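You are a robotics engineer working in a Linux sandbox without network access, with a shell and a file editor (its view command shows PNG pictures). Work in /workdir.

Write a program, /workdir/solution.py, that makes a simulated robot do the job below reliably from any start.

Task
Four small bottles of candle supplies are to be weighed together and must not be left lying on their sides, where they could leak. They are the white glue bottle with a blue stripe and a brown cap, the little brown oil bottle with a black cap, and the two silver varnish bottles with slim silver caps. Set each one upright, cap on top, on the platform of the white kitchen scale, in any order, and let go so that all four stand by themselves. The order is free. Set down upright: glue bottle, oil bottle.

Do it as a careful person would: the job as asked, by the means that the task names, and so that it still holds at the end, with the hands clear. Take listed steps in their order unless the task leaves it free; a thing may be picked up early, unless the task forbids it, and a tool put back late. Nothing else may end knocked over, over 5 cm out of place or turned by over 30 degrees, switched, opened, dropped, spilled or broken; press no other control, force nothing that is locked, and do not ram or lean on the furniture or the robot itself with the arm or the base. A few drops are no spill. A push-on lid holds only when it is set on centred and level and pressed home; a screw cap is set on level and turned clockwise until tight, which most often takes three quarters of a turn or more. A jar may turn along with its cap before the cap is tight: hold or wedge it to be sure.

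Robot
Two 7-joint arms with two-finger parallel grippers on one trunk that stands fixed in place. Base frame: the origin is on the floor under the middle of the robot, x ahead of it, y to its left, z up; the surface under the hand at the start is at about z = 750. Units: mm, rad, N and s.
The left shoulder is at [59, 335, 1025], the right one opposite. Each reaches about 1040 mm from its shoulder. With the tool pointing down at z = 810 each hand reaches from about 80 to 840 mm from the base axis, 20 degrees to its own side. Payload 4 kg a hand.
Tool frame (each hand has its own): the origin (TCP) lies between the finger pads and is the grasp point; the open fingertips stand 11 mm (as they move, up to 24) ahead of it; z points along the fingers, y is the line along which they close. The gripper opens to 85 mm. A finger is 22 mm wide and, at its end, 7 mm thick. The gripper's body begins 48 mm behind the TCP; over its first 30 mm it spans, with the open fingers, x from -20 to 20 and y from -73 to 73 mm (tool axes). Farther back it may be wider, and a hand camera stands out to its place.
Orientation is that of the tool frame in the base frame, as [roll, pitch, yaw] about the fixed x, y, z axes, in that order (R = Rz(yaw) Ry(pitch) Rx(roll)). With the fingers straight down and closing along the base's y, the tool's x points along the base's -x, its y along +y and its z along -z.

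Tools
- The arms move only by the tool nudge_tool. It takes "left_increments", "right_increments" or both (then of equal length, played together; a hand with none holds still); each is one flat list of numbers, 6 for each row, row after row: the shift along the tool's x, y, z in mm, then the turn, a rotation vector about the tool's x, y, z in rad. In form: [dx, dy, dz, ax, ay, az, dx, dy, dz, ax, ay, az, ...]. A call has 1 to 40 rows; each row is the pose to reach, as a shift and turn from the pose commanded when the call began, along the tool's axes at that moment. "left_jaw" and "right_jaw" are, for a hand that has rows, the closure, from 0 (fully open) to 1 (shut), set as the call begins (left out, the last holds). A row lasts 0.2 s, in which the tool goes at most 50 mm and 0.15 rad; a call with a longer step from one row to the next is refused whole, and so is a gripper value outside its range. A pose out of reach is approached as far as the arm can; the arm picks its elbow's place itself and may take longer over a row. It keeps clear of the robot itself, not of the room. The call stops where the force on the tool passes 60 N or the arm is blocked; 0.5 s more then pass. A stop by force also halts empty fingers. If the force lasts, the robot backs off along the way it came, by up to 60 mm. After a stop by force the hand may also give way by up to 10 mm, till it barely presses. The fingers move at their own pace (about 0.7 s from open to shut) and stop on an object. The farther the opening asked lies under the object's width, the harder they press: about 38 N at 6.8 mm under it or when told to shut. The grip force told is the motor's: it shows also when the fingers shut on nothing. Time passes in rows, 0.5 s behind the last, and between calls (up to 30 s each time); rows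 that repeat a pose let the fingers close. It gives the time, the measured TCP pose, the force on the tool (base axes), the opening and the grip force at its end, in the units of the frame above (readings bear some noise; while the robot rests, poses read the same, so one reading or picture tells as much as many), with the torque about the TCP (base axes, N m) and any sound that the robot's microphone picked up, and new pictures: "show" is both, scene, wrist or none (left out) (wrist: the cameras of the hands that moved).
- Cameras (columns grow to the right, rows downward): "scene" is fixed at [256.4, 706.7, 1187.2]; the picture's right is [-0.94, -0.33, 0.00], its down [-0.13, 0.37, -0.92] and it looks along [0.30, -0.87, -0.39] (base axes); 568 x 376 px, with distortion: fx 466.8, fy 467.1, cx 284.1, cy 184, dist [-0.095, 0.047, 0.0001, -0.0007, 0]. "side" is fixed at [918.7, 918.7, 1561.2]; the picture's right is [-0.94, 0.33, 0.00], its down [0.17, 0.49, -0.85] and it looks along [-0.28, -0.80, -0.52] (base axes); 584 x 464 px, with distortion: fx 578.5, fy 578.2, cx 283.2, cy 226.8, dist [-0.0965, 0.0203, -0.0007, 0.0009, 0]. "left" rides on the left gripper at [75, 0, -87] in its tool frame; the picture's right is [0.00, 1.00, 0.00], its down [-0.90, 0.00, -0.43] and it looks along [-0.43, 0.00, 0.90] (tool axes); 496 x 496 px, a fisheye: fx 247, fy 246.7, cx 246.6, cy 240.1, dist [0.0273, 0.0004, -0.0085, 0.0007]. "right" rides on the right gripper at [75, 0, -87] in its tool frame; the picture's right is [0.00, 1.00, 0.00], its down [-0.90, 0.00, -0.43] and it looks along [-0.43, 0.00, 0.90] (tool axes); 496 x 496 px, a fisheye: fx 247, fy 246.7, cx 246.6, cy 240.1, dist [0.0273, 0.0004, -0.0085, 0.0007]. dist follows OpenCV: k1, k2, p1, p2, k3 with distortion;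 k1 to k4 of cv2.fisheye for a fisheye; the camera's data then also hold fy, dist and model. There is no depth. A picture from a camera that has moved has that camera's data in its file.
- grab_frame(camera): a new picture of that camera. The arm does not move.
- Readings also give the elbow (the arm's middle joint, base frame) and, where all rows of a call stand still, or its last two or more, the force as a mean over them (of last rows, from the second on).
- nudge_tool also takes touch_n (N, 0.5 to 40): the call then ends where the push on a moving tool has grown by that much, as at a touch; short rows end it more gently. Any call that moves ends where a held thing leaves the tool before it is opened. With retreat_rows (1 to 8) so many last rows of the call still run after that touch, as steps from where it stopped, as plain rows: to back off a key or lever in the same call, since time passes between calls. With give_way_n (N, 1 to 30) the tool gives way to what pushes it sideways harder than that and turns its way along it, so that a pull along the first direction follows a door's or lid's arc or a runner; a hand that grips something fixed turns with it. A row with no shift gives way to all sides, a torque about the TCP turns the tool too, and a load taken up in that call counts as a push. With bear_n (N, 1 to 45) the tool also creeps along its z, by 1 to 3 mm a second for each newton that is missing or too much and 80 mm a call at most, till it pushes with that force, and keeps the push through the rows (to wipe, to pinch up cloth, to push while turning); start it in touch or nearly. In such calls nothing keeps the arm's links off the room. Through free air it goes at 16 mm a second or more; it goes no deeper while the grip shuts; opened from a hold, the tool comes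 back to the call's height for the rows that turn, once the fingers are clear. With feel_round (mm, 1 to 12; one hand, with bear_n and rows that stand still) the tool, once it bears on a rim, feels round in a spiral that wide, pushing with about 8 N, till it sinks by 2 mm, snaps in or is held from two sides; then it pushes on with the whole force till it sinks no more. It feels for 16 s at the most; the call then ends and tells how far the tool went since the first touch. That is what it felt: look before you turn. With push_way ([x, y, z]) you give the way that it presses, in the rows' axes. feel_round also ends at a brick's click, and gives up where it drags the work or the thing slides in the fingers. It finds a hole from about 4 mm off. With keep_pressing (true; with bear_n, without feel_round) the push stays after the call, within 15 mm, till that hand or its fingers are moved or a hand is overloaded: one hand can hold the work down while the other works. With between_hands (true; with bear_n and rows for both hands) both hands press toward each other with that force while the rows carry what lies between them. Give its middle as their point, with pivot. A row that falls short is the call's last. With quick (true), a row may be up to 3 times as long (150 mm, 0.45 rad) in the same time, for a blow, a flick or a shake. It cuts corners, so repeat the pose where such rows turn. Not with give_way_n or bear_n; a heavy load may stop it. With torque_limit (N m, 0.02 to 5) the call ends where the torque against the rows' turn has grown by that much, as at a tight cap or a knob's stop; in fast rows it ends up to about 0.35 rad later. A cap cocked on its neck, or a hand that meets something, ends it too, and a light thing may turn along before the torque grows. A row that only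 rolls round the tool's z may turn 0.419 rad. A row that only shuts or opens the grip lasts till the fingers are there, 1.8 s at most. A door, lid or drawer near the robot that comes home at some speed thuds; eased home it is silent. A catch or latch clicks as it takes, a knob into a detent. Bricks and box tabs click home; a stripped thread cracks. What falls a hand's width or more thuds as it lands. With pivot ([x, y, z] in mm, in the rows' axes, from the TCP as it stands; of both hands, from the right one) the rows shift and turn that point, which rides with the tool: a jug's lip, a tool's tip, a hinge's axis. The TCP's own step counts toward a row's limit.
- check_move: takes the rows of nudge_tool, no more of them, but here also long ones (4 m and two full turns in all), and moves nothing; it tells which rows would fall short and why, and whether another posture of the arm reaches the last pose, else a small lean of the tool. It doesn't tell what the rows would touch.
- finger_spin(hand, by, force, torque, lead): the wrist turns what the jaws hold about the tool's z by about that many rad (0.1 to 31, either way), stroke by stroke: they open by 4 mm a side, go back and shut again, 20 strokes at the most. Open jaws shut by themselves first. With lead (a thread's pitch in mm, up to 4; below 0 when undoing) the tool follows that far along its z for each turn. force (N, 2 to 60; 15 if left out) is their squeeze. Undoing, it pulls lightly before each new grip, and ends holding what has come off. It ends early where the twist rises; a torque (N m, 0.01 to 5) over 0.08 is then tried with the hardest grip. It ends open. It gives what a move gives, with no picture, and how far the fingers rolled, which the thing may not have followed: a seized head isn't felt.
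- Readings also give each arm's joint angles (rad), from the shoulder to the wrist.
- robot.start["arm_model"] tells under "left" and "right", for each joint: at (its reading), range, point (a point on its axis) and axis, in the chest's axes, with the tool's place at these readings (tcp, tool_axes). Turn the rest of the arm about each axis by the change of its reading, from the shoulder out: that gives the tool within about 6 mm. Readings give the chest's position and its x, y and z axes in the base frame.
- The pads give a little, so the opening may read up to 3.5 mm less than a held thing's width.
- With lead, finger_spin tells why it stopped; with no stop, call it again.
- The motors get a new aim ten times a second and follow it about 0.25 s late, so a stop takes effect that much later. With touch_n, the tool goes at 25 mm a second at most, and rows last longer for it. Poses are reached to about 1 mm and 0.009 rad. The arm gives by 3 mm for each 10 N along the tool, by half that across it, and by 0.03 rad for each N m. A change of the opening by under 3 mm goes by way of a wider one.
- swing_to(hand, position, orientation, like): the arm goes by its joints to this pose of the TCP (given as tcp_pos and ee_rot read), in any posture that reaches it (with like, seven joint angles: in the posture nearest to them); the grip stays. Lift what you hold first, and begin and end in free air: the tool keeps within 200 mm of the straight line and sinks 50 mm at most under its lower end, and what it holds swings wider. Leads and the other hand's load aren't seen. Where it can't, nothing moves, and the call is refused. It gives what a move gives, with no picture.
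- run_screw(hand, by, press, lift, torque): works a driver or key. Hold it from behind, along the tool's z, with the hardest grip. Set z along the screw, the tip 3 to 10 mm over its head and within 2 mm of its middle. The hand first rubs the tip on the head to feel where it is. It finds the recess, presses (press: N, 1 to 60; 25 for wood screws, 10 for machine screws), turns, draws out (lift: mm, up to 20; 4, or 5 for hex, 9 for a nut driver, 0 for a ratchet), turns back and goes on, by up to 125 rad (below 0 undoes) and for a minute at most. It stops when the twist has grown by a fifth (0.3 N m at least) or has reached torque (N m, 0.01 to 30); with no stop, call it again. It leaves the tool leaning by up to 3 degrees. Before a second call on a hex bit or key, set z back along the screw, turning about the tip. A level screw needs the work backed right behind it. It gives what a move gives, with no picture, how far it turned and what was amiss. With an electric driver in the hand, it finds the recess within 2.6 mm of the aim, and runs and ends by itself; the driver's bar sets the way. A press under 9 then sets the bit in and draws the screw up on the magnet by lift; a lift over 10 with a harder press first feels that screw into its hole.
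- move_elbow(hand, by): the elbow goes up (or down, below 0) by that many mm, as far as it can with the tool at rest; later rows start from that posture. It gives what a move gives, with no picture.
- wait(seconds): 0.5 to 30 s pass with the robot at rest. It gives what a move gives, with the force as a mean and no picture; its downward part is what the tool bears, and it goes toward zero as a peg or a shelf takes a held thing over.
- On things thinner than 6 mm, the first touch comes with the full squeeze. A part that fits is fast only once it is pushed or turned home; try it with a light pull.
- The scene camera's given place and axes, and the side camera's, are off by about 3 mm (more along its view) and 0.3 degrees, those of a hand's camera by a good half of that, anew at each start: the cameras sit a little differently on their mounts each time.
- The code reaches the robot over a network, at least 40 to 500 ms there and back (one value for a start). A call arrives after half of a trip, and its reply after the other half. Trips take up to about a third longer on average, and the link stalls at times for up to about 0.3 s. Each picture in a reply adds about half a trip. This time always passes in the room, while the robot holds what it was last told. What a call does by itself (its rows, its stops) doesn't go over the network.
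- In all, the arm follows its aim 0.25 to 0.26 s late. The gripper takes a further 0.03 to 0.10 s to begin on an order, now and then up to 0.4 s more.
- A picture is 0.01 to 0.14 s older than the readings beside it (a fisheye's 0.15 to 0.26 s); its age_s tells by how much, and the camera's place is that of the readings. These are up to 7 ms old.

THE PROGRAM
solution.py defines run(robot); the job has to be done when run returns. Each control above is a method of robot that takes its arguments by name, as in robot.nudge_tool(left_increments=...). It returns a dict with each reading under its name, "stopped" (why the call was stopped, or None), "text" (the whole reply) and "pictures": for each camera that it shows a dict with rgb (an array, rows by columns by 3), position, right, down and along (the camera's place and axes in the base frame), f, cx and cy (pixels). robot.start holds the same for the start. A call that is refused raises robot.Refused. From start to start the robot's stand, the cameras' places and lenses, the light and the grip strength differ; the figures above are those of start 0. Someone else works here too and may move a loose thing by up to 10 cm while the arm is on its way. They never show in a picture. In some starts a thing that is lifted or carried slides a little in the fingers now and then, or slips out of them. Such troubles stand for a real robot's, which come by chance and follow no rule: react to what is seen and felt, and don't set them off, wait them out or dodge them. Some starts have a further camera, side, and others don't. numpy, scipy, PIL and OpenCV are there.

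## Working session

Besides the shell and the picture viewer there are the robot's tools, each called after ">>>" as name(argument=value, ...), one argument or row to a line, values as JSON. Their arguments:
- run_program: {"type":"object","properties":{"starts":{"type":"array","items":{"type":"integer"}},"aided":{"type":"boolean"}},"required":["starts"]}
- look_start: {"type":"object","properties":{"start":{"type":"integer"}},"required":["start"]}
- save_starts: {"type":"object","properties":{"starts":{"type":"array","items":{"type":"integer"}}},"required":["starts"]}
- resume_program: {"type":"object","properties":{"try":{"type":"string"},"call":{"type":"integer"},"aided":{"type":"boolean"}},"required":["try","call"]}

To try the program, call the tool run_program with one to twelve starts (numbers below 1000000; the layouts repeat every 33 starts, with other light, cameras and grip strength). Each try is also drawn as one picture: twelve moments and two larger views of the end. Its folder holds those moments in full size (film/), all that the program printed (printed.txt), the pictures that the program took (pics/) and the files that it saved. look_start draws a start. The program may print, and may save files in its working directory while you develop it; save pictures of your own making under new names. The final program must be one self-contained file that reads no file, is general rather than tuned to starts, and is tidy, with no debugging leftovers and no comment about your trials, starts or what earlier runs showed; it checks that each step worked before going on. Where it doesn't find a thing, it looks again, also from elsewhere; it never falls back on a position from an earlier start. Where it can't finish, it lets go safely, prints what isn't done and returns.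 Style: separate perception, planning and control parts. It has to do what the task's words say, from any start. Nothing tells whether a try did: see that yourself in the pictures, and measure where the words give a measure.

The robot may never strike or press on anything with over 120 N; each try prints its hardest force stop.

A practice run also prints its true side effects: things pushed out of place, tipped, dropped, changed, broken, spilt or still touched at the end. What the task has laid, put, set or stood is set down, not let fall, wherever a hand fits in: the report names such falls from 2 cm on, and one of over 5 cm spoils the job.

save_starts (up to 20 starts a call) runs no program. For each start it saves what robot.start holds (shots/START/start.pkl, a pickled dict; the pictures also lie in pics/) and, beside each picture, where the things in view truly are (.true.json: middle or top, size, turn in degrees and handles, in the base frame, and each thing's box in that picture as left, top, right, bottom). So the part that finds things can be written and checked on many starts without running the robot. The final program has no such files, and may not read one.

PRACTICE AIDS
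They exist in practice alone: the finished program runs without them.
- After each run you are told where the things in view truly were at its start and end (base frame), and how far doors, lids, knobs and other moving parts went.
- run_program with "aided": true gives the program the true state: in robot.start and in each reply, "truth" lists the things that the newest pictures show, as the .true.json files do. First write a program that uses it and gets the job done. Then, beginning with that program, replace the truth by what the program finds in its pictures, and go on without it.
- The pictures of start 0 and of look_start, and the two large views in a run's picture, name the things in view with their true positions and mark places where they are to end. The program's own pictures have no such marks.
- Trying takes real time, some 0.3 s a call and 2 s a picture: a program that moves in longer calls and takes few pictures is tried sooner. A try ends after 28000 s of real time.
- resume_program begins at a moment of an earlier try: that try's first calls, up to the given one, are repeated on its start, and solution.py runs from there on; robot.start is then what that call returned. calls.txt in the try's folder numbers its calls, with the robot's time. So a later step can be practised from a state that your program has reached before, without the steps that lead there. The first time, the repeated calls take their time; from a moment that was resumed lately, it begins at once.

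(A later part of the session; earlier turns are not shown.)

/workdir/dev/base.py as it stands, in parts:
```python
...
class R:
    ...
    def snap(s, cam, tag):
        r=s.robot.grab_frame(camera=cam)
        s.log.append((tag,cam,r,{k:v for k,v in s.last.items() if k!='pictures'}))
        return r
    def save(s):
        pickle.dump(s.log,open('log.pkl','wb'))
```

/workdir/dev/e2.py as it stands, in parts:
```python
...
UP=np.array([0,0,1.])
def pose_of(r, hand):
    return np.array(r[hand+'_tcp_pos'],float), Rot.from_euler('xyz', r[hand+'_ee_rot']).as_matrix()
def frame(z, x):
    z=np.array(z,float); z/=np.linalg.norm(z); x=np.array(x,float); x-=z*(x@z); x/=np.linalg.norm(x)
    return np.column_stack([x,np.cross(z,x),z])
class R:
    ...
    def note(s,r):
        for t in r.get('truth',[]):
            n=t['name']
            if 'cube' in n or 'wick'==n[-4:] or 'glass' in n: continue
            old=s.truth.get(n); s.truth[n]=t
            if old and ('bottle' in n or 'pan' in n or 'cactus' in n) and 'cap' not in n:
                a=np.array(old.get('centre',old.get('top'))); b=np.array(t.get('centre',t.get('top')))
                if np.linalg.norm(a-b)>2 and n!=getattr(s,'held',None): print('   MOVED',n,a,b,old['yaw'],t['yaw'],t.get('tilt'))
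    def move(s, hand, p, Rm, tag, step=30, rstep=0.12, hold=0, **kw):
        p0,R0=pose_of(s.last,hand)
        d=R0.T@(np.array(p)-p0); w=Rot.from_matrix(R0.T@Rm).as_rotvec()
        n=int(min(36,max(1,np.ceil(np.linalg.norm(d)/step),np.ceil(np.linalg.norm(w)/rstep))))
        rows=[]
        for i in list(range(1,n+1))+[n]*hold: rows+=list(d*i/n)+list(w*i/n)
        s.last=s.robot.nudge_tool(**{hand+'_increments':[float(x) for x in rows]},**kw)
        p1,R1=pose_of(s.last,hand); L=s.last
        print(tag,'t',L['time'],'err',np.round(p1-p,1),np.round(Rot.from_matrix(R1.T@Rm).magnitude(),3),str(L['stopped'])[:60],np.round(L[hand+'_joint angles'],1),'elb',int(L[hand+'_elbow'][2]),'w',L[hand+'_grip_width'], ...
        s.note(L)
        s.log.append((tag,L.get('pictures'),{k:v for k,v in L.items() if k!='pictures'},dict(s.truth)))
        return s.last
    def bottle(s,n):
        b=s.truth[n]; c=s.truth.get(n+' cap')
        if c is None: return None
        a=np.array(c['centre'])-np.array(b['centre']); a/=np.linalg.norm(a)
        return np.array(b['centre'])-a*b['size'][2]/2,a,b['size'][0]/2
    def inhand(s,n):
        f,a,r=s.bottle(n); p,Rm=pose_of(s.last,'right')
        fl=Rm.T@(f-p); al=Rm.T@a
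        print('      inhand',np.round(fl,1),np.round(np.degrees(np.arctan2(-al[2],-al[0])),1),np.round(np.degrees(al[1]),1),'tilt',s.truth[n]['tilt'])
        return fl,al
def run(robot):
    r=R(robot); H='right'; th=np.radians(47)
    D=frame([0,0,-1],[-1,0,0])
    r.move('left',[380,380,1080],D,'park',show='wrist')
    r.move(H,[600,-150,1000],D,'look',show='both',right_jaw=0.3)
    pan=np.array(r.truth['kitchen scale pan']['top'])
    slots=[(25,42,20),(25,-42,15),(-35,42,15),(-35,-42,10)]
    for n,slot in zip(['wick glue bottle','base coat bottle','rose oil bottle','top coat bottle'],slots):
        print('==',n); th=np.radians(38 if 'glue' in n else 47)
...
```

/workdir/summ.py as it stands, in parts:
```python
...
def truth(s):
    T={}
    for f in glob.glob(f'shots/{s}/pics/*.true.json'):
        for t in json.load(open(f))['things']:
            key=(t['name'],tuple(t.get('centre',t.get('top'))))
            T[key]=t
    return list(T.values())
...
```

View /tmp/a.png

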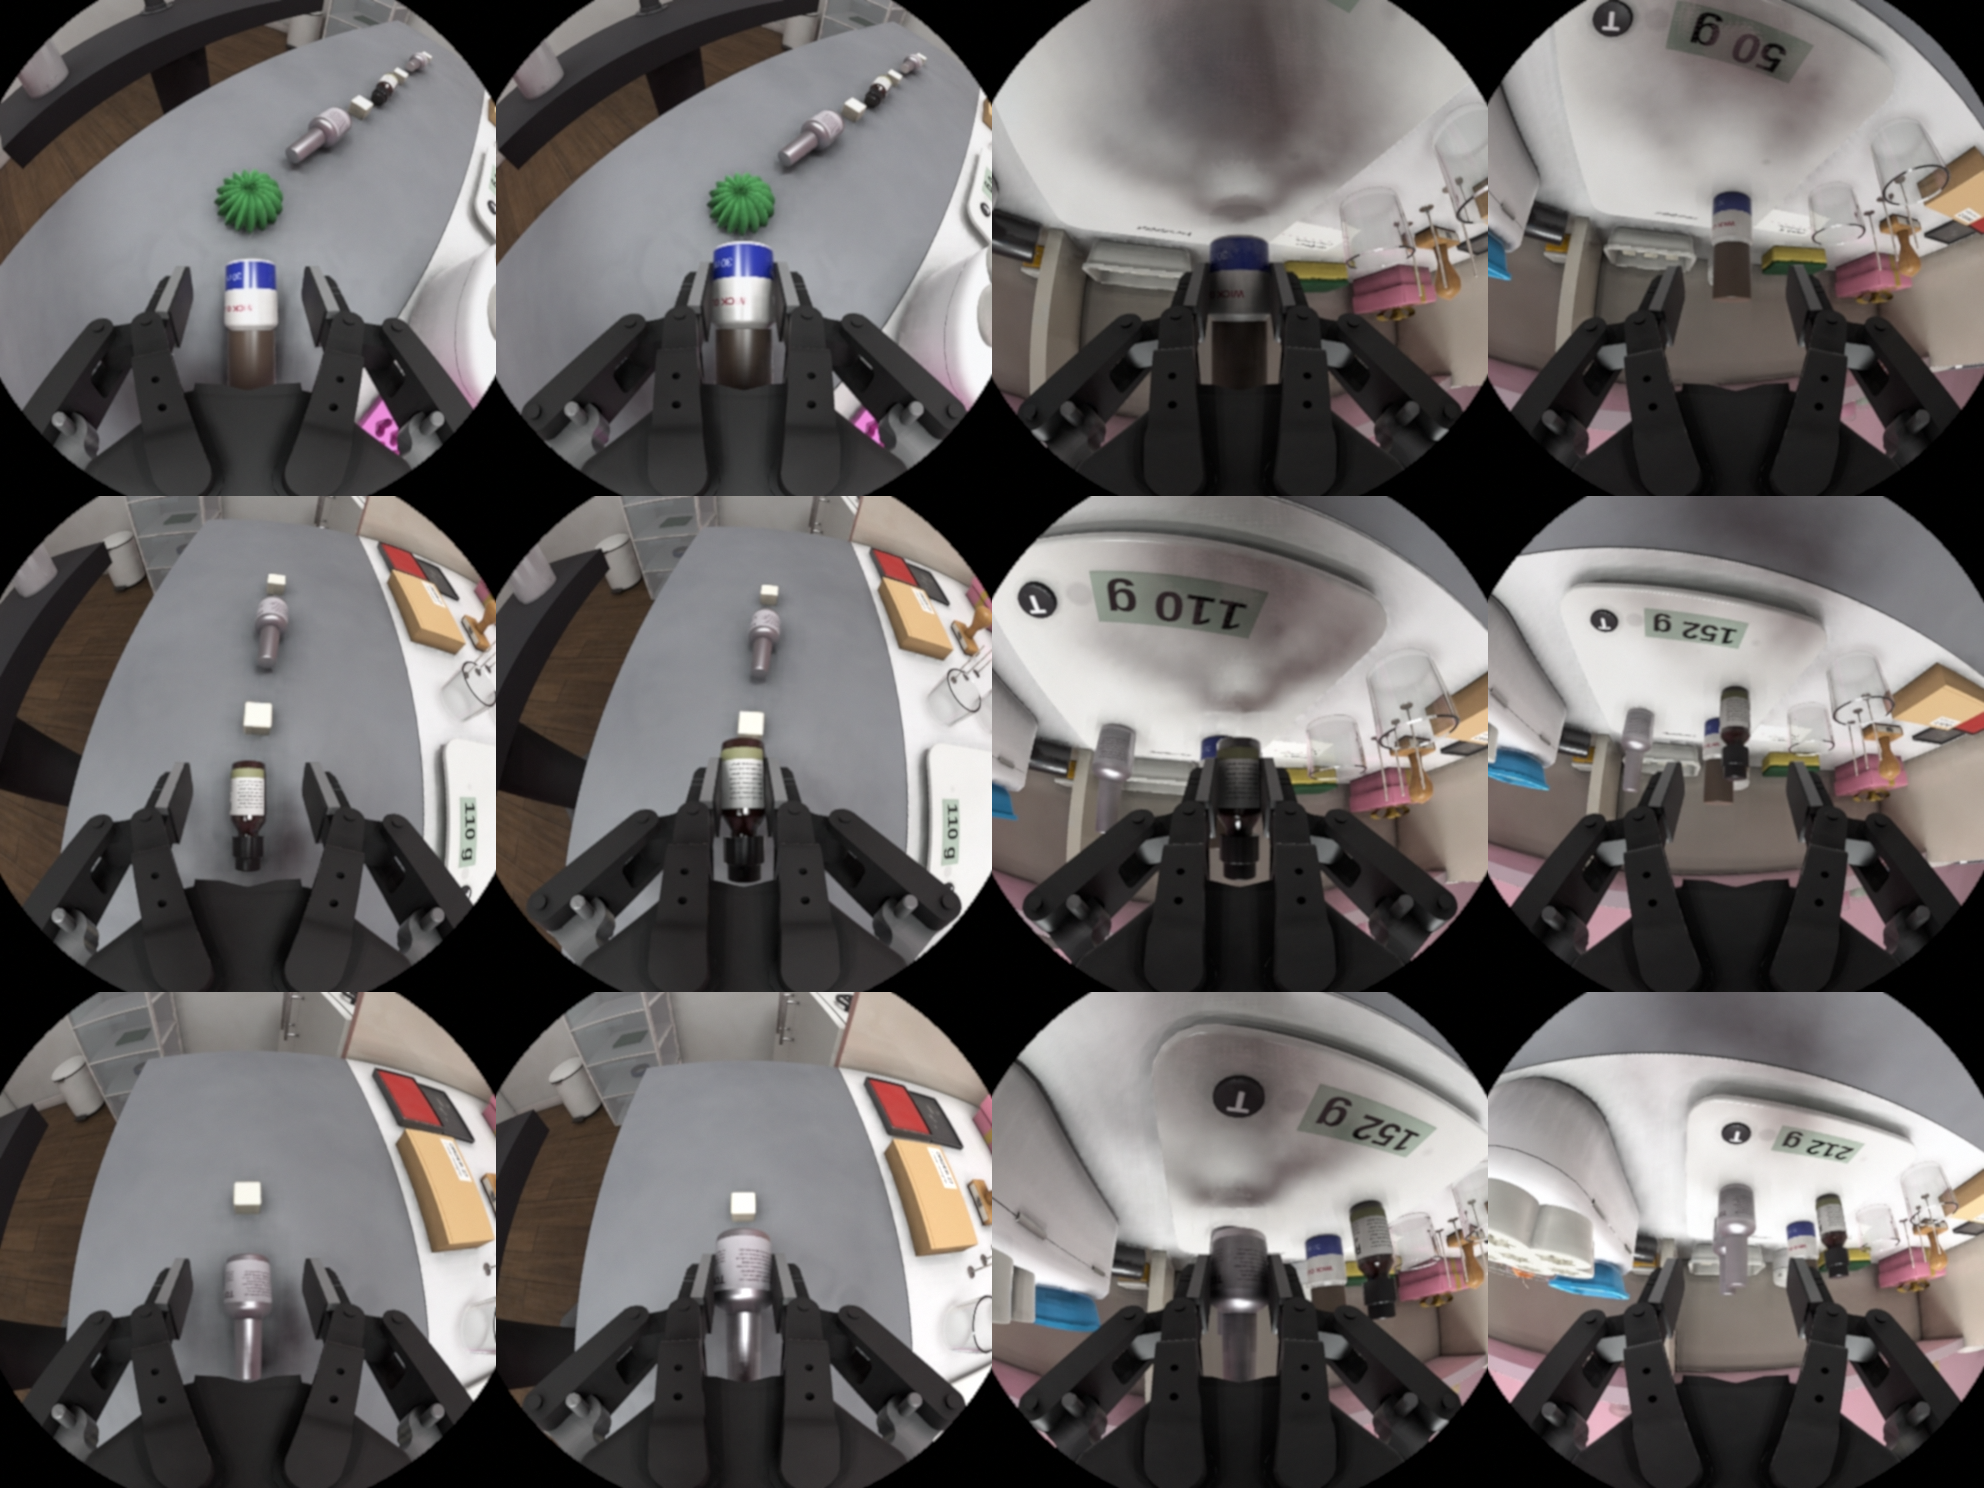

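```bash
cd /workdir; python3 - <<'EOF'
s=open('dev/e2.py').read()
s=s[:s.index('def run(robot)')]
s=s.replace("[(k,v) for k,v in L.items() if k not in s.robot.start and k not in ('truth','pictures')]","[l for l in L['text'].split('\\n') if not l.startswith(('left','right','time','chest','stopped'))]")
s=s.replace("    def bottle(s,n):","""    def snap(s,cams,tag):
        pics={}
        for c in cams:
            r=s.robot.grab_frame(camera=c); pics.update(r['pictures']); s.note(r)
        s.log.append((tag,pics,{k:v for k,v in s.last.items() if k!='pictures'},dict(s.truth)))
    def bottle(s,n):""")
open('dev/elib.py','w').write(s)
EOF
cat > dev/e3.py <<'EOF'
def lean(yaw,th):
    yaw=np.radians(yaw); th=np.radians(th)
    return frame(np.cos(th)*np.array([np.cos(yaw),np.sin(yaw),0])-np.sin(th)*UP,-UP)
def run(robot):
    r=R(robot); H='right'
    rng=np.random.default_rng(int(robot.start['left_tcp_pos'][2]*10))
    r.move('left',[620,230,960],lean(0,75),'lookL')
    r.move(H,[620,-170,960],lean(0,75),'lookR',right_jaw=0)
    r.snap(['left','right'],'survey')
    pan=np.array(r.truth['kitchen scale pan']['top'])
    W=lean(-70,55); cam=pan+[-88,244,125]
    r.move('left',cam-W@[75,0,-87],W,'watch')
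    r.snap(['left'],'watch0')
    slots=[(25,-42,15),(25,42,20),(-35,-42,10),(-35,42,15)]
    for n,slot in zip(['wick glue bottle','base coat bottle','rose oil bottle','top coat bottle'],slots):
        print('==',n); th=np.radians(rng.uniform(33,40) if 'glue' in n else rng.uniform(38,50))
        def grasp():
            f,a,rad=r.bottle(n); a=a*[1,1,0]; a/=np.linalg.norm(a)
            Rm=frame(-np.cos(th)*UP-np.sin(th)*a,UP)
            p=f+a*(42 if 'glue' in n else 38); p[2]=750+28
            return p,Rm
        for k in range(3):
            p,Rm=grasp()
            r.move(H,p+UP*70,Rm,'hover '+n,right_jaw=0.3); r.snap([H],'hoverS '+n)
            if np.linalg.norm(grasp()[0]-p)<4: break
        r.move(H,p,Rm,'down '+n,step=8,touch_n=6)
        r.held=n
        r.move(H,p,Rm,'close '+n,right_jaw=1,hold=3); r.inhand(n)
        r.move(H,p+UP*30,Rm,'lift '+n,step=15); fl,al=r.inhand(n)
        def lost():
            if r.last[H+'_grip_width']>10: return False
            print('   DROP',r.bottle(n)); r.move(H,pose_of(r.last,H)[0]+UP*60,pose_of(r.last,H)[1],'up'); r.snap(['left','right'],'lost '+n)
            print('   DROP',r.bottle(n)); r.held=None; return True
        if lost(): continue
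        Rp=lean(slot[2],np.degrees(th))
        mid=np.array([pan[0]-200,pan[1]+slot[1]-40,768+15+42])
        r.move(H,mid,Rp,'turn '+n); r.snap(['left','right'],'turnS '+n); fl,al=r.inhand(n)
        if lost(): continue
        goal=pan+[slot[0],slot[1],0]-Rp@fl
        r.move(H,goal+UP*12,Rp,'over '+n); r.snap(['left','right'],'overS '+n); fl,al=r.inhand(n)
        if lost(): continue
        r.move(H,goal-UP*8,Rp,'set '+n,step=2,touch_n=3); r.snap(['left','right'],'setS '+n); r.inhand(n)
        p,_=pose_of(r.last,H)
        r.move(H,p,Rp,'open '+n,right_jaw=0.35,hold=3); r.held=None
        r.move(H,p-Rp[:,2]*80,Rp,'back '+n,step=15); r.snap(['left','right'],'backS '+n)
        print('      foot',r.bottle(n)[0]-pan,r.truth[n]['tilt'])
        r.move(H,mid+UP*50,Rp,'out '+n)
    r.snap(['left','right'],'final')
    pickle.dump(r.log,open('log.pkl','wb'))
    print('END'+' '*3000)
EOF
cat dev/elib.py dev/e3.py > solution.py
cat > dev/an1.py <<'EOF'
import sys,re
for f in sys.argv[1:]:
    print('#',f); out=''; tag=''
    for l in open(f):
        if l.startswith('=='): out+='\n'+l.split()[1]+': '
        elif 'MOVED' in l or 'DROP' in l: out+=' {'+tag+' '+l.strip()[:170]+'} '
        elif 'inhand' in l:
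            m=re.findall(r'-?\d+\.?\d*',l); m=list(map(float,m))
            if tag in('close','turn','set'): out+=' (%.0f,%.0f|%.0f)'%(m[0],m[2],m[3])
        elif 'foot' in l:
            if tag=='back': out+=' end '+l.split()[-1]
        else:
            tag=l.split()[0] if l.split() else ''
            if not l.strip().endswith('[]') and tag!='END': out+=' <'+l[l.rfind(' ['):].strip()[:100]+'>'
    print(out.strip())
EOF
```

```text
(no output)
```

>>> run_program(
  starts=[8,9,10,11,12,13,14,15],
  aided=true,
)

```text
start 8: the program ran to its end; ended at 108 s after 84 calls; force stops 0; side effects: none; picture: runs/006_start8/film.png
truly, at the start (base frame, mm): wick glue bottle middle [604.0, -273.0, 766.0], turned -135.0 degrees; kitchen scale pan top [843.0, 25.0, 768.0], turned -90.0 degrees; rose oil bottle middle [550.0, 41.0, 762.0], turned 11.0 degrees; top coat bottle middle [550.0, 211.0, 765.0], turned -90.0 degrees; base coat bottle middle [548.0, -108.0, 765.0], turned -14.0 degrees; soy wax cube middle [550.0, 282.0, 759.0], turned -90.0 degrees; base coat bottle cap middle [548.0, -148.0, 766.0], turned -14.0 degrees; top coat bottle cap middle [550.0, 171.0, 766.0], turned -90.0 degrees; green wax cactus middle [550.0, -220.0, 764.0], turned -90.0 degrees; soy wax cube middle [550.0, -40.0, 759.0], turned -90.0 degrees; soy wax cube middle [549.0, 103.0, 759.0], turned -86.0 degrees; rose oil bottle cap middle [555.0, 5.0, 761.0], turned 11.0 degrees; wick glue bottle cap middle [634.0, -303.0, 766.0], turned -135.0 degrees; seven-cup succulent mould middle [761.0, -163.0, 836.0], turned -80.0 degrees; brown mailer box middle [752.0, 300.0, 763.0], turned -88.0 degrees; round candle glass middle [760.0, 160.0, 773.0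], turned -90.0 degrees
truly, at the end (base frame, mm): wick glue bottle middle [868.0, -18.0, 789.0], turned -30.0 degrees; kitchen scale pan top [843.0, 25.0, 768.0], turned -90.0 degrees; rose oil bottle middle [810.0, -16.0, 793.0], turned 33.0 degrees; top coat bottle middle [808.0, 67.0, 788.0], turned 16.0 degrees; base coat bottle middle [867.0, 66.0, 788.0], turned 27.0 degrees; round candle glass middle [760.0, 160.0, 773.0], turned -90.0 degrees; tabbed wick middle [800.0, 215.0, 785.0], turned -90.0 degrees; kitchen scale tare button middle [739.0, -30.0, 769.0], slid to -0.0 (shut 0.0, open 2.0); tabbed wick middle [832.0, 227.0, 785.0], turned -90.0 degrees; top coat bottle cap middle [808.0, 67.0, 828.0], turned 16.0 degrees; soy wax cube middle [550.0, -40.0, 759.0], turned -90.0 degrees; soy wax cube middle [549.0, 103.0, 759.0], turned -86.0 degrees; rose oil bottle cap middle [810.0, -16.0, 830.0], turned 33.0 degrees; brown mailer box middle [752.0, 300.0, 763.0], turned -88.0 degrees; round candle glass middle [850.0, 165.0, 773.0], turned -90.0 degrees; tabbed wick middle [864.0, 239.0, 785.0], turned -90.0 degrees
truly, parts that move: tool case lid turns from 0 (shut) to 100 (open) degrees: -0 at the start, -0 to -0 on the way, -0 at the end; kitchen scale tare button slides from 0 (shut) to 2 (open) mm: -0 at the start, -0 to -0 on the way, -0 at the end

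start 9: the program ran to its end; ended at 104 s after 73 calls; force stops 0; side effects: none; picture: runs/006_start9/film.png
truly, at the start (base frame, mm): wick glue bottle middle [554.0, -273.0, 766.0], turned -135.0 degrees; kitchen scale pan top [793.0, 25.0, 768.0], turned -90.0 degrees; rose oil bottle middle [500.0, 42.0, 762.0], turned 11.0 degrees; top coat bottle middle [500.0, 211.0, 765.0], turned -90.0 degrees; base coat bottle middle [498.0, -108.0, 765.0], turned -14.0 degrees; soy wax cube middle [500.0, 282.0, 759.0], turned -90.0 degrees; top coat bottle cap middle [500.0, 171.0, 766.0], turned -90.0 degrees; soy wax cube middle [499.0, 103.0, 759.0], turned -86.0 degrees; brown mailer box middle [702.0, 300.0, 763.0], turned -88.0 degrees; base coat bottle cap middle [498.0, -148.0, 766.0], turned -14.0 degrees; round candle glass middle [710.0, 160.0, 773.0], turned -90.0 degrees; rose oil bottle cap middle [505.0, 5.0, 761.0], turned 11.0 degrees; tabbed wick middle [750.0, 215.0, 785.0], turned -90.0 degrees; green wax cactus middle [500.0, -220.0, 764.0], turned -90.0 degrees; soy wax cube middle [500.0, -40.0, 759.0], turned -90.0 degrees; tabbed wick middle [782.0, 227.0, 785.0], turned -90.0 degrees
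truly, at the end (base frame, mm): wick glue bottle middle [818.0, -16.0, 789.0], turned -29.0 degrees; kitchen scale pan top [793.0, 25.0, 768.0], turned -90.0 degrees; rose oil bottle middle [494.0, 44.0, 762.0], turned 8.0 degrees; top coat bottle middle [758.0, 66.0, 788.0], turned 16.0 degrees; base coat bottle middle [818.0, 67.0, 788.0], turned 28.0 degrees; tabbed wick middle [750.0, 215.0, 785.0], turned -90.0 degrees; round candle glass middle [710.0, 160.0, 773.0], turned -90.0 degrees; tabbed wick middle [782.0, 227.0, 785.0], turned -90.0 degrees; rose oil bottle cap middle [499.0, 8.0, 761.0], turned 8.0 degrees; top coat bottle cap middle [758.0, 66.0, 828.0], turned 16.0 degrees; kitchen scale tare button middle [689.0, -30.0, 769.0], slid to -0.0 (shut 0.0, open 2.0); soy wax cube middle [500.0, -40.0, 759.0], turned -90.0 degrees; round candle glass middle [800.0, 165.0, 773.0], turned -90.0 degrees; tabbed wick middle [814.0, 239.0, 785.0], turned -90.0 degrees; soy wax cube middle [499.0, 103.0, 759.0], turned -86.0 degrees; brown mailer box middle [702.0, 300.0, 763.0], turned -88.0 degrees
truly, parts that move: tool case lid turns from 0 (shut) to 100 (open) degrees: -0 at the start, -0 to -0 on the way, -0 at the end; kitchen scale tare button slides from 0 (shut) to 2 (open) mm: -0 at the start, -0 to -0 on the way, -0 at the end

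start 10: the program ran to its end; ended at 129 s after 84 calls; force stops 0; side effects: none; picture: runs/006_start10/film.png
truly, at the start (base frame, mm): wick glue bottle middle [604.0, -323.0, 766.0], turned -135.0 degrees; kitchen scale pan top [843.0, -25.0, 768.0], turned -90.0 degrees; rose oil bottle middle [550.0, -8.0, 762.0], turned 11.0 degrees; top coat bottle middle [550.0, 161.0, 765.0], turned -90.0 degrees; base coat bottle middle [548.0, -158.0, 765.0], turned -14.0 degrees; top coat bottle cap middle [550.0, 121.0, 766.0], turned -90.0 degrees; soy wax cube middle [549.0, 53.0, 759.0], turned -86.0 degrees; soy wax cube middle [550.0, 232.0, 759.0], turned -90.0 degrees; base coat bottle cap middle [548.0, -198.0, 766.0], turned -14.0 degrees; green wax cactus middle [550.0, -270.0, 764.0], turned -90.0 degrees; soy wax cube middle [550.0, -90.0, 759.0], turned -90.0 degrees; rose oil bottle cap middle [555.0, -45.0, 761.0], turned 11.0 degrees; seven-cup succulent mould middle [761.0, -213.0, 836.0], turned -80.0 degrees; wick glue bottle cap middle [634.0, -353.0, 766.0], turned -135.0 degrees
truly, at the end (base frame, mm): wick glue bottle middle [868.0, -66.0, 789.0], turned -30.0 degrees; kitchen scale pan top [843.0, -25.0, 768.0], turned -90.0 degrees; rose oil bottle middle [808.0, -66.0, 793.0], turned 32.0 degrees; top coat bottle middle [808.0, 18.0, 788.0], turned 16.0 degrees; base coat bottle middle [869.0, 17.0, 788.0], turned 28.0 degrees; tabbed wick middle [800.0, 165.0, 785.0], turned -90.0 degrees; round candle glass middle [760.0, 110.0, 773.0], turned -90.0 degrees; kitchen scale tare button middle [739.0, -80.0, 769.0], slid to -0.0 (shut 0.0, open 2.0); tabbed wick middle [832.0, 177.0, 785.0], turned -90.0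 degrees; soy wax cube middle [550.0, -90.0, 759.0], turned -90.0 degrees; soy wax cube middle [549.0, 53.0, 759.0], turned -86.0 degrees; brown mailer box middle [752.0, 250.0, 763.0], turned -88.0 degrees; top coat bottle cap middle [808.0, 18.0, 828.0], turned 16.0 degrees; rose oil bottle cap middle [808.0, -66.0, 830.0], turned 32.0 degrees; tabbed wick middle [864.0, 189.0, 785.0], turned -90.0 degrees; round candle glass middle [850.0, 115.0, 773.0], turned -90.0 degrees
truly, parts that move: kitchen scale tare button slides from 0 (shut) to 2 (open) mm: -0 at the start, -0 to -0 on the way, -0 at the end; tool case lid turns from 0 (shut) to 100 (open) degrees: -0 at the start, -0 to -0 on the way, -0 at the end

start 11: the program ran to its end; ended at 115 s after 84 calls; force stops 0; side effects: none; picture: runs/006_start11/film.png
truly, at the start (base frame, mm): wick glue bottle middle [604.0, -273.0, 766.0], turned -135.0 degrees; kitchen scale pan top [843.0, 25.0, 768.0], turned -90.0 degrees; rose oil bottle middle [550.0, 41.0, 762.0], turned 11.0 degrees; top coat bottle middle [550.0, 211.0, 765.0], turned -90.0 degrees; base coat bottle middle [548.0, -108.0, 765.0], turned -14.0 degrees; top coat bottle cap middle [550.0, 171.0, 766.0], turned -90.0 degrees; soy wax cube middle [550.0, 282.0, 759.0], turned -90.0 degrees; base coat bottle cap middle [548.0, -148.0, 766.0], turned -14.0 degrees; soy wax cube middle [549.0, 103.0, 759.0], turned -86.0 degrees; green wax cactus middle [550.0, -220.0, 764.0], turned -90.0 degrees; soy wax cube middle [550.0, -40.0, 759.0], turned -90.0 degrees; rose oil bottle cap middle [555.0, 5.0, 761.0], turned 11.0 degrees
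truly, at the end (base frame, mm): wick glue bottle middle [867.0, -17.0, 789.0], turned -31.0 degrees; kitchen scale pan top [843.0, 25.0, 768.0], turned -90.0 degrees; rose oil bottle middle [806.0, -15.0, 793.0], turned 33.0 degrees; top coat bottle middle [808.0, 67.0, 788.0], turned 18.0 degrees; base coat bottle middle [863.0, 64.0, 788.0], turned 19.0 degrees; round candle glass middle [760.0, 160.0, 773.0], turned -90.0 degrees; tabbed wick middle [800.0, 215.0, 785.0], turned -90.0 degrees; kitchen scale tare button middle [739.0, -30.0, 769.0], slid to -0.0 (shut 0.0, open 2.0); tabbed wick middle [832.0, 227.0, 785.0], turned -90.0 degrees; soy wax cube middle [550.0, -40.0, 759.0], turned -90.0 degrees; top coat bottle cap middle [808.0, 67.0, 828.0], turned 18.0 degrees; soy wax cube middle [549.0, 103.0, 759.0], turned -86.0 degrees; rose oil bottle cap middle [806.0, -15.0, 830.0], turned 33.0 degrees; brown mailer box middle [752.0, 300.0, 763.0], turned -88.0 degrees; round candle glass middle [850.0, 165.0, 773.0], turned -90.0 degrees; tabbed wick middle [864.0, 239.0, 785.0], turned -90.0 degrees
truly, parts that move: tool case lid turns from 0 (shut) to 100 (open) degrees: -0 at the start, -0 to -0 on the way, -0 at the end; kitchen scale tare button slides from 0 (shut) to 2 (open) mm: -0 at the start, -0 to -0 on the way, -0 at the end

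start 12: the program ran to its end; ended at 105 s after 84 calls; force stops 0; side effects: none; picture: runs/006_start12/film.png
truly, at the start (base frame, mm): wick glue bottle middle [554.0, -273.0, 766.0], turned -135.0 degrees; kitchen scale pan top [793.0, 25.0, 768.0], turned -90.0 degrees; rose oil bottle middle [500.0, 42.0, 762.0], turned 11.0 degrees; top coat bottle middle [500.0, 211.0, 765.0], turned -90.0 degrees; base coat bottle middle [498.0, -108.0, 765.0], turned -14.0 degrees; top coat bottle cap middle [500.0, 171.0, 766.0], turned -90.0 degrees; soy wax cube middle [500.0, 282.0, 759.0], turned -90.0 degrees; soy wax cube middle [499.0, 103.0, 759.0], turned -86.0 degrees; base coat bottle cap middle [498.0, -148.0, 766.0], turned -14.0 degrees; green wax cactus middle [500.0, -220.0, 764.0], turned -90.0 degrees; rose oil bottle cap middle [505.0, 5.0, 761.0], turned 11.0 degrees; wick glue bottle cap middle [584.0, -303.0, 766.0], turned -135.0 degrees; soy wax cube middle [500.0, -40.0, 759.0], turned -90.0 degrees; seven-cup succulent mould middle [711.0, -163.0, 836.0], turned -80.0 degrees
truly, at the end (base frame, mm): wick glue bottle middle [819.0, -17.0, 789.0], turned -31.0 degrees; kitchen scale pan top [793.0, 25.0, 768.0], turned -90.0 degrees; rose oil bottle middle [759.0, -18.0, 793.0], turned 33.0 degrees; top coat bottle middle [758.0, 68.0, 788.0], turned 16.0 degrees; base coat bottle middle [819.0, 66.0, 788.0], turned 29.0 degrees; tabbed wick middle [750.0, 215.0, 785.0], turned -90.0 degrees; round candle glass middle [710.0, 160.0, 773.0], turned -90.0 degrees; tabbed wick middle [782.0, 227.0, 785.0], turned -90.0 degrees; top coat bottle cap middle [758.0, 68.0, 828.0], turned 16.0 degrees; kitchen scale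 tare button middle [689.0, -30.0, 769.0], slid to -0.0 (shut 0.0, open 2.0); round candle glass middle [800.0, 165.0, 773.0], turned -90.0 degrees; soy wax cube middle [500.0, -40.0, 759.0], turned -90.0 degrees; tabbed wick middle [814.0, 239.0, 785.0], turned -90.0 degrees; soy wax cube middle [499.0, 103.0, 759.0], turned -86.0 degrees; brown mailer box middle [702.0, 300.0, 763.0], turned -88.0 degrees; rose oil bottle cap middle [759.0, -18.0, 830.0], turned 33.0 degrees
truly, parts that move: tool case lid turns from 0 (shut) to 100 (open) degrees: -0 at the start, -0 to -0 on the way, -0 at the end; kitchen scale tare button slides from 0 (shut) to 2 (open) mm: -0 at the start, -0 to -0 on the way, -0 at the end

start 13: the program crashed; ended at 9 s after 6 calls; force stops 0; side effects: none; picture: runs/006_start13/film.png
truly, at the start (base frame, mm): wick glue bottle middle [604.0, -323.0, 766.0], turned -135.0 degrees; kitchen scale pan top [843.0, -25.0, 768.0], turned -90.0 degrees; rose oil bottle middle [550.0, -9.0, 762.0], turned 11.0 degrees; top coat bottle middle [550.0, 161.0, 765.0], turned -90.0 degrees; base coat bottle middle [548.0, -158.0, 765.0], turned -14.0 degrees; top coat bottle cap middle [550.0, 121.0, 766.0], turned -90.0 degrees; soy wax cube middle [550.0, 232.0, 759.0], turned -90.0 degrees; soy wax cube middle [549.0, 53.0, 759.0], turned -86.0 degrees; base coat bottle cap middle [548.0, -198.0, 766.0], turned -14.0 degrees; green wax cactus middle [550.0, -270.0, 764.0], turned -90.0 degrees; rose oil bottle cap middle [555.0, -45.0, 761.0], turned 11.0 degrees; soy wax cube middle [550.0, -90.0, 759.0], turned -90.0 degrees
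truly, at the end (base frame, mm): wick glue bottle middle [604.0, -323.0, 766.0], turned -135.0 degrees; kitchen scale pan top [843.0, -25.0, 768.0], turned -90.0 degrees; rose oil bottle middle [550.0, -9.0, 762.0], turned 11.0 degrees; top coat bottle middle [550.0, 161.0, 765.0], turned -90.0 degrees; base coat bottle middle [548.0, -158.0, 765.0], turned -14.0 degrees; tabbed wick middle [800.0, 165.0, 785.0], turned -90.0 degrees; round candle glass middle [760.0, 110.0, 773.0], turned -90.0 degrees; tabbed wick middle [832.0, 177.0, 785.0], turned -90.0 degrees; brown mailer box middle [752.0, 250.0, 763.0], turned -88.0 degrees; tabbed wick middle [864.0, 189.0, 785.0], turned -90.0 degrees; round candle glass middle [850.0, 115.0, 773.0], turned -90.0 degrees; seven-cup succulent mould middle [761.0, -213.0, 836.0], turned -80.0 degrees; rubber stamp middle [860.0, 250.0, 789.0], turned -85.0 degrees; base coat bottle cap middle [548.0, -198.0, 766.0], turned -14.0 degrees; soy wax cube middle [550.0, -90.0, 759.0], turned -90.0 degrees; top coat bottle cap middle [550.0, 121.0, 766.0], turned -90.0 degrees
truly, parts that move: kitchen scale tare button slides from 0 (shut) to 2 (open) mm: -0 at the start, -0 to -0 on the way, -0 at the end; tool case lid turns from 0 (shut) to 100 (open) degrees: -0 at the start, -0 to -0 on the way, -0 at the end
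lookL t 2.6 err [ 1.2  0.4 -0.4] 0.004 None [-0.2  0.6 -0.6  1.5  0.5  1.   2.6] elb 1373 w 85.5 0.1 [1.4, 0.6, -0.1] []
lookR t 5.5 err [ 0.9 -0.1 -0.6] 0.003 None [-0.1  0.7 -0.7  1.4  0.6  1.   2.4] elb 1358 w 85.2 0.2 [0.3, 1.0, -0.2] []
watch t 8.8 err [-61.4  41.3  33.2] 0.447 None [-0.4  1.4 -1.8  1.2  1.5  1.3  3.1] elb 1082 w 85.5 0.2 [-0.5, -1.2, 0.5] []
== wick glue bottle
Traceback (most recent call last):
  File "solution.py", line 70, in run
    p,Rm=grasp()
         ~~~~~^^
  File "solution.py", line 65, in grasp
    f,a,rad=r.bottle(n); a=a*[1,1,0]; a/=np.linalg.norm(a)
    ^^^^^^^
TypeError: cannot unpack non-iterable NoneType object

start 14: the program ran to its end; ended at 110 s after 84 calls; force stops 0; side effects: none; picture: runs/006_start14/film.png
truly, at the start (base frame, mm): wick glue bottle middle [604.0, -273.0, 766.0], turned -135.0 degrees; kitchen scale pan top [843.0, 25.0, 768.0], turned -90.0 degrees; rose oil bottle middle [550.0, 41.0, 762.0], turned 11.0 degrees; top coat bottle middle [550.0, 211.0, 765.0], turned -90.0 degrees; base coat bottle middle [548.0, -108.0, 765.0], turned -14.0 degrees; base coat bottle cap middle [548.0, -148.0, 766.0], turned -14.0 degrees; green wax cactus middle [550.0, -220.0, 764.0], turned -90.0 degrees; soy wax cube middle [550.0, -40.0, 759.0], turned -90.0 degrees; rose oil bottle cap middle [555.0, 5.0, 761.0], turned 11.0 degrees; wick glue bottle cap middle [634.0, -303.0, 766.0], turned -135.0 degrees; seven-cup succulent mould middle [761.0, -163.0, 836.0], turned -80.0 degrees; soy wax cube middle [549.0, 103.0, 759.0], turned -86.0 degrees; top coat bottle cap middle [550.0, 171.0, 766.0], turned -90.0 degrees
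truly, at the end (base frame, mm): wick glue bottle middle [868.0, -17.0, 789.0], turned -30.0 degrees; kitchen scale pan top [843.0, 25.0, 768.0], turned -90.0 degrees; rose oil bottle middle [808.0, -16.0, 793.0], turned 33.0 degrees; top coat bottle middle [804.0, 63.0, 788.0], turned 28.0 degrees; base coat bottle middle [868.0, 69.0, 788.0], turned 28.0 degrees; round candle glass middle [760.0, 160.0, 773.0], turned -90.0 degrees; tabbed wick middle [800.0, 215.0, 785.0], turned -90.0 degrees; kitchen scale tare button middle [739.0, -30.0, 769.0], slid to -0.0 (shut 0.0, open 2.0); soy wax cube middle [550.0, -40.0, 759.0], turned -90.0 degrees; tabbed wick middle [832.0, 227.0, 785.0], turned -90.0 degrees; top coat bottle cap middle [804.0, 63.0, 828.0], turned 28.0 degrees; soy wax cube middle [549.0, 103.0, 759.0], turned -86.0 degrees; rose oil bottle cap middle [808.0, -16.0, 830.0], turned 33.0 degrees; brown mailer box middle [752.0, 300.0, 763.0], turned -88.0 degrees; round candle glass middle [850.0, 165.0, 773.0], turned -90.0 degrees; tabbed wick middle [864.0, 239.0, 785.0], turned -90.0 degrees
truly, parts that move: tool case lid turns from 0 (shut) to 100 (open) degrees: -0 at the start, -0 to -0 on the way, -0 at the end; kitchen scale tare button slides from 0 (shut) to 2 (open) mm: -0 at the start, -0 to -0 on the way, -0 at the end

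start 15: the program ran to its end; ended at 135 s after 84 calls; force stops 0; side effects: none; picture: runs/006_start15/film.png
truly, at the start (base frame, mm): wick glue bottle middle [554.0, -273.0, 766.0], turned -135.0 degrees; kitchen scale pan top [793.0, 25.0, 768.0], turned -90.0 degrees; rose oil bottle middle [500.0, 42.0, 762.0], turned 11.0 degrees; top coat bottle middle [500.0, 211.0, 765.0], turned -90.0 degrees; base coat bottle middle [498.0, -108.0, 765.0], turned -14.0 degrees; base coat bottle cap middle [498.0, -148.0, 766.0], turned -14.0 degrees; green wax cactus middle [500.0, -220.0, 764.0], turned -90.0 degrees; soy wax cube middle [500.0, -40.0, 759.0], turned -90.0 degrees; rose oil bottle cap middle [505.0, 5.0, 761.0], turned 11.0 degrees; wick glue bottle cap middle [584.0, -303.0, 766.0], turned -135.0 degrees; seven-cup succulent mould middle [711.0, -163.0, 836.0], turned -80.0 degrees; soy wax cube middle [499.0, 103.0, 759.0], turned -86.0 degrees; kitchen scale tare button middle [689.0, -30.0, 769.0], slid to -0.0 (shut 0.0, open 2.0); top coat bottle cap middle [500.0, 171.0, 766.0], turned -90.0 degrees; tool case lid middle [773.0, -175.0, 815.0], turned to -0.0 degrees (shut 0.0, open 100.0)
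truly, at the end (base frame, mm): wick glue bottle middle [820.0, -17.0, 789.0], turned -30.0 degrees; kitchen scale pan top [793.0, 25.0, 768.0], turned -90.0 degrees; rose oil bottle middle [758.0, -16.0, 793.0], turned 32.0 degrees; top coat bottle middle [757.0, 66.0, 788.0], turned 16.0 degrees; base coat bottle middle [818.0, 66.0, 788.0], turned 29.0 degrees; tabbed wick middle [750.0, 215.0, 785.0], turned -90.0 degrees; round candle glass middle [710.0, 160.0, 773.0], turned -90.0 degrees; tabbed wick middle [782.0, 227.0, 785.0], turned -90.0 degrees; top coat bottle cap middle [757.0, 66.0, 828.0], turned 16.0 degrees; kitchen scale tare button middle [689.0, -30.0, 769.0], slid to -0.0 (shut 0.0, open 2.0); soy wax cube middle [500.0, -40.0, 759.0], turned -90.0 degrees; round candle glass middle [800.0, 165.0, 773.0], turned -90.0 degrees; soy wax cube middle [499.0, 103.0, 759.0], turned -86.0 degrees; tabbed wick middle [814.0, 239.0, 785.0], turned -90.0 degrees; brown mailer box middle [702.0, 300.0, 763.0], turned -88.0 degrees; rose oil bottle cap middle [758.0, -16.0, 830.0], turned 32.0 degrees
truly, parts that move: kitchen scale tare button slides from 0 (shut) to 2 (open) mm: -0 at the start, -0 to -0 on the way, -0 at the end; tool case lid turns from 0 (shut) to 100 (open) degrees: -0 at the start, -0 to -0 on the way, -0 at the end
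```

```bash
cd /workdir; python3 dev/an1.py runs/006_*/printed.txt | cut -c1-700; head -8 runs/006_start8/printed.txt | cut -c1-200
```

```text
# runs/006_start10/printed.txt
wick:  (28,34|34) (28,34|34) (27,33|34) end 0
base:  (15,38|50) (16,38|50) (15,39|50) end 0
rose:  (17,37|40) (17,37|40) (17,37|40) end 0
top:  (19,35|44) (19,36|44) (18,36|45) end 0
# runs/006_start11/printed.txt
wick:  (27,36|37) (27,36|37) (29,36|37) end 0
base:  (18,38|46) (22,68|63) (26,65|57) end 0
rose:  (16,38|43) (16,39|43) (15,39|43) end 0
top:  (14,38|51) (15,38|51) (15,38|51) end 0
# runs/006_start12/printed.txt
wick:  (27,34|36) (28,35|33) (28,34|33) end 0
base:  (18,36|46) (16,34|46) (15,34|47) end 0
rose:  (13,38|45) (13,39|45) (13,39|45) end 0
top:  (20,35|42) (21,35|42) (20,35|42) end 0
# runs/006_start13/printed.txt
wick:  <> <> <> <> <> <> <> <> <> <> <> <>
# runs/006_start14/printed.txt
wick:  (27,34|36) (29,34|35) (28,33|36) end 0
base:  (19,36|44) (19,35|44) (16,35|46) end 0
rose:  (19,37|40) (16,41|43) (16,41|42) end 0
top:  (20,34|43) (18,72|71) (28,67|58) end 0
# runs/006_start15/printed.txt
wick:  (28,35|35) (29,39|34) (27,39|34) end 0
base:  (20,35|42) (20,36|42) (16,33|44) end 0
rose:  (14,39|46) (15,39|46) (14,39|46) end 0
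top:  (20,34|40) (22,34|38) (22,33|38) end 0
# runs/006_start8/printed.txt
wick:  (29,33|34) (28,34|34) (28,33|34) end 0
base:  (17,37|47) (16,37|47) (16,37|48) end 0
rose:  (17,38|44) (17,37|44) (17,38|44) end 0
top:  (18,36|46) (18,36|46) (17,37|47) end 0
# runs/006_start9/printed.txt
wick:  (29,34|33) (29,33|32) (28,32|32) end 0
base:  (14,38|50) (10,35|52) (10,36|53) end 0
rose:  (15,39|44) {lift DROP (array([488.56079072,  68.76230683, 762.        ]), array([ 0.13756837, -0.99049227,  0.        ]), 12.0)}  {up DROP (array([490.56209172,  68.75293959, 762.68758166]), array([ 0.13751633, -0.99011758, -0.02750327]), 12.0)} 
top:  (16,37|48) (18,37|47) (17,37|47) end 0
lookL t 2.0 err [-0.9 -0.5  0.2] 0.007 None [-0.2  0.6 -0.7  1.5  0.6  1.   2.5] elb 1372 w 85.1 0.0 [0.2, -0.6, 0.4] []
lookR t 4.3 err [-0.1  0.1 -0.9] 0.004 None [-0.   0.6 -0.6  1.4  0.5  1.   2.5] elb 1367 w 85.3 0.1 [0.1, 0.5, -0.2] []
watch t 7.8 err [-65.1  24.7  36.8] 0.479 None [-0.4  1.4 -1.8  1.3  1.5  1.3  3.1] elb 1093 w 85.1 0.1 [-0.2, -0.6, 0.7] []
== wick glue bottle
hover wick glue bottle t 10.5 err [0.6 1.4 0.7] 0.004 None [-0.3  1.2 -0.5  0.7  0.1  1.7  2.3] elb 1173 w 59.0 0.1 [-0.3, 0.1, -0.2] []
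down wick glue bottle t 14.0 err [-0.8 -0.6 -0.8] 0.002 None [-0.3  1.3 -0.5  0.7  0.1  1.6  2.3] elb 1137 w 59.0 0.0 [0.3, -0.9, 0.7] []
close wick glue bottle t 15.4 err [ 0.8 -0.1 -0.1] 0.007 None [-0.3  1.3 -0.5  0.7  0.1  1.6  2.3] elb 1137 w 32.4 31.7 [0.0, 0.3, -0.1] []
      inhand [29.  -1.1 33.1] 34.5 1.3 tilt 90
```

```bash
cd /workdir; grep -A22 "== base" runs/006_start11/printed.txt | grep -E "lift|turn|over|set|inhand" | sed 's/err.*elb//' | cut -c1-150|head -9; grep -A12 "== rose" runs/006_start9/printed.txt | sed 's/err.*elb//' | cut -c1-150 | head -8; python3 - <<'EOF'
import pickle,numpy as np
from PIL import Image
W=Image.new('RGB',(4*496,2*496))
for j,(run,n) in enumerate([(11,'base'),(14,'top')]):
  L=pickle.load(open(f'runs/006_start{run}/log.pkl','rb'))
  for i,(t,c) in enumerate([('turnS','right'),('turnS','left'),('overS','left'),('backS','left')]):
    for tag,pics,r,tr in L:
        if tag.startswith(t+' '+n): W.paste(Image.fromarray(pics[c]['rgb']),(i*496,j*496))
W.save('/tmp/a.png')
EOF
```

```text
hover base coat bottle t 38.7  1283 w 60.1 0.1 [0.5, 0.3, 0.3] []
      inhand [18.  -0.1 37.5] 45.5 -0.3 tilt 88
lift base coat bottle t 45.1  1257 w 30.4 43.6 [0.4, -0.5, -0.6] []
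      inhand [18.2 -0.3 37.3] 45.4 0.3 tilt 88
turn base coat bottle t 49.8  1294 w 16.7 43.7 [-0.5, -0.7, -1.3] []
      inhand [21.9  0.2 68.1] 62.7 -0.7 tilt 19
over base coat bottle t 52.3  1213 w 16.7 44.4 [-1.0, 0.2, -0.6] []
      inhand [25.9  0.3 63.5] 55.4 -0.5 tilt 11
set base coat bottle t 54.9  1208 w 16.7 43.8 [-0.6, -0.7, 0.5] []
== rose oil bottle
hover rose oil bottle t 70.3  1284 w 59.3 0.0 [-0.2, -0.1, 0.5] []
down rose oil bottle t 74.0  1230 w 59.3 0.0 [-0.1, 0.6, -0.4] []
close rose oil bottle t 75.6  1234 w 22.6 42.9 [-0.8, -0.4, 1.3] []
      inhand [15.2  0.  38.8] 44.2 -0.0 tilt 91
lift rose oil bottle t 76.7  1260 w 1.8 2.1 [-0.5, 0.0, 0.0] []
      inhand [-5.2 -7.7 62. ] 45.7 0.2 tilt 90
   DROP (array([488.56079072,  68.76230683, 762.        ]), array([ 0.13756837, -0.99049227,  0.        ]), 12.0)
```

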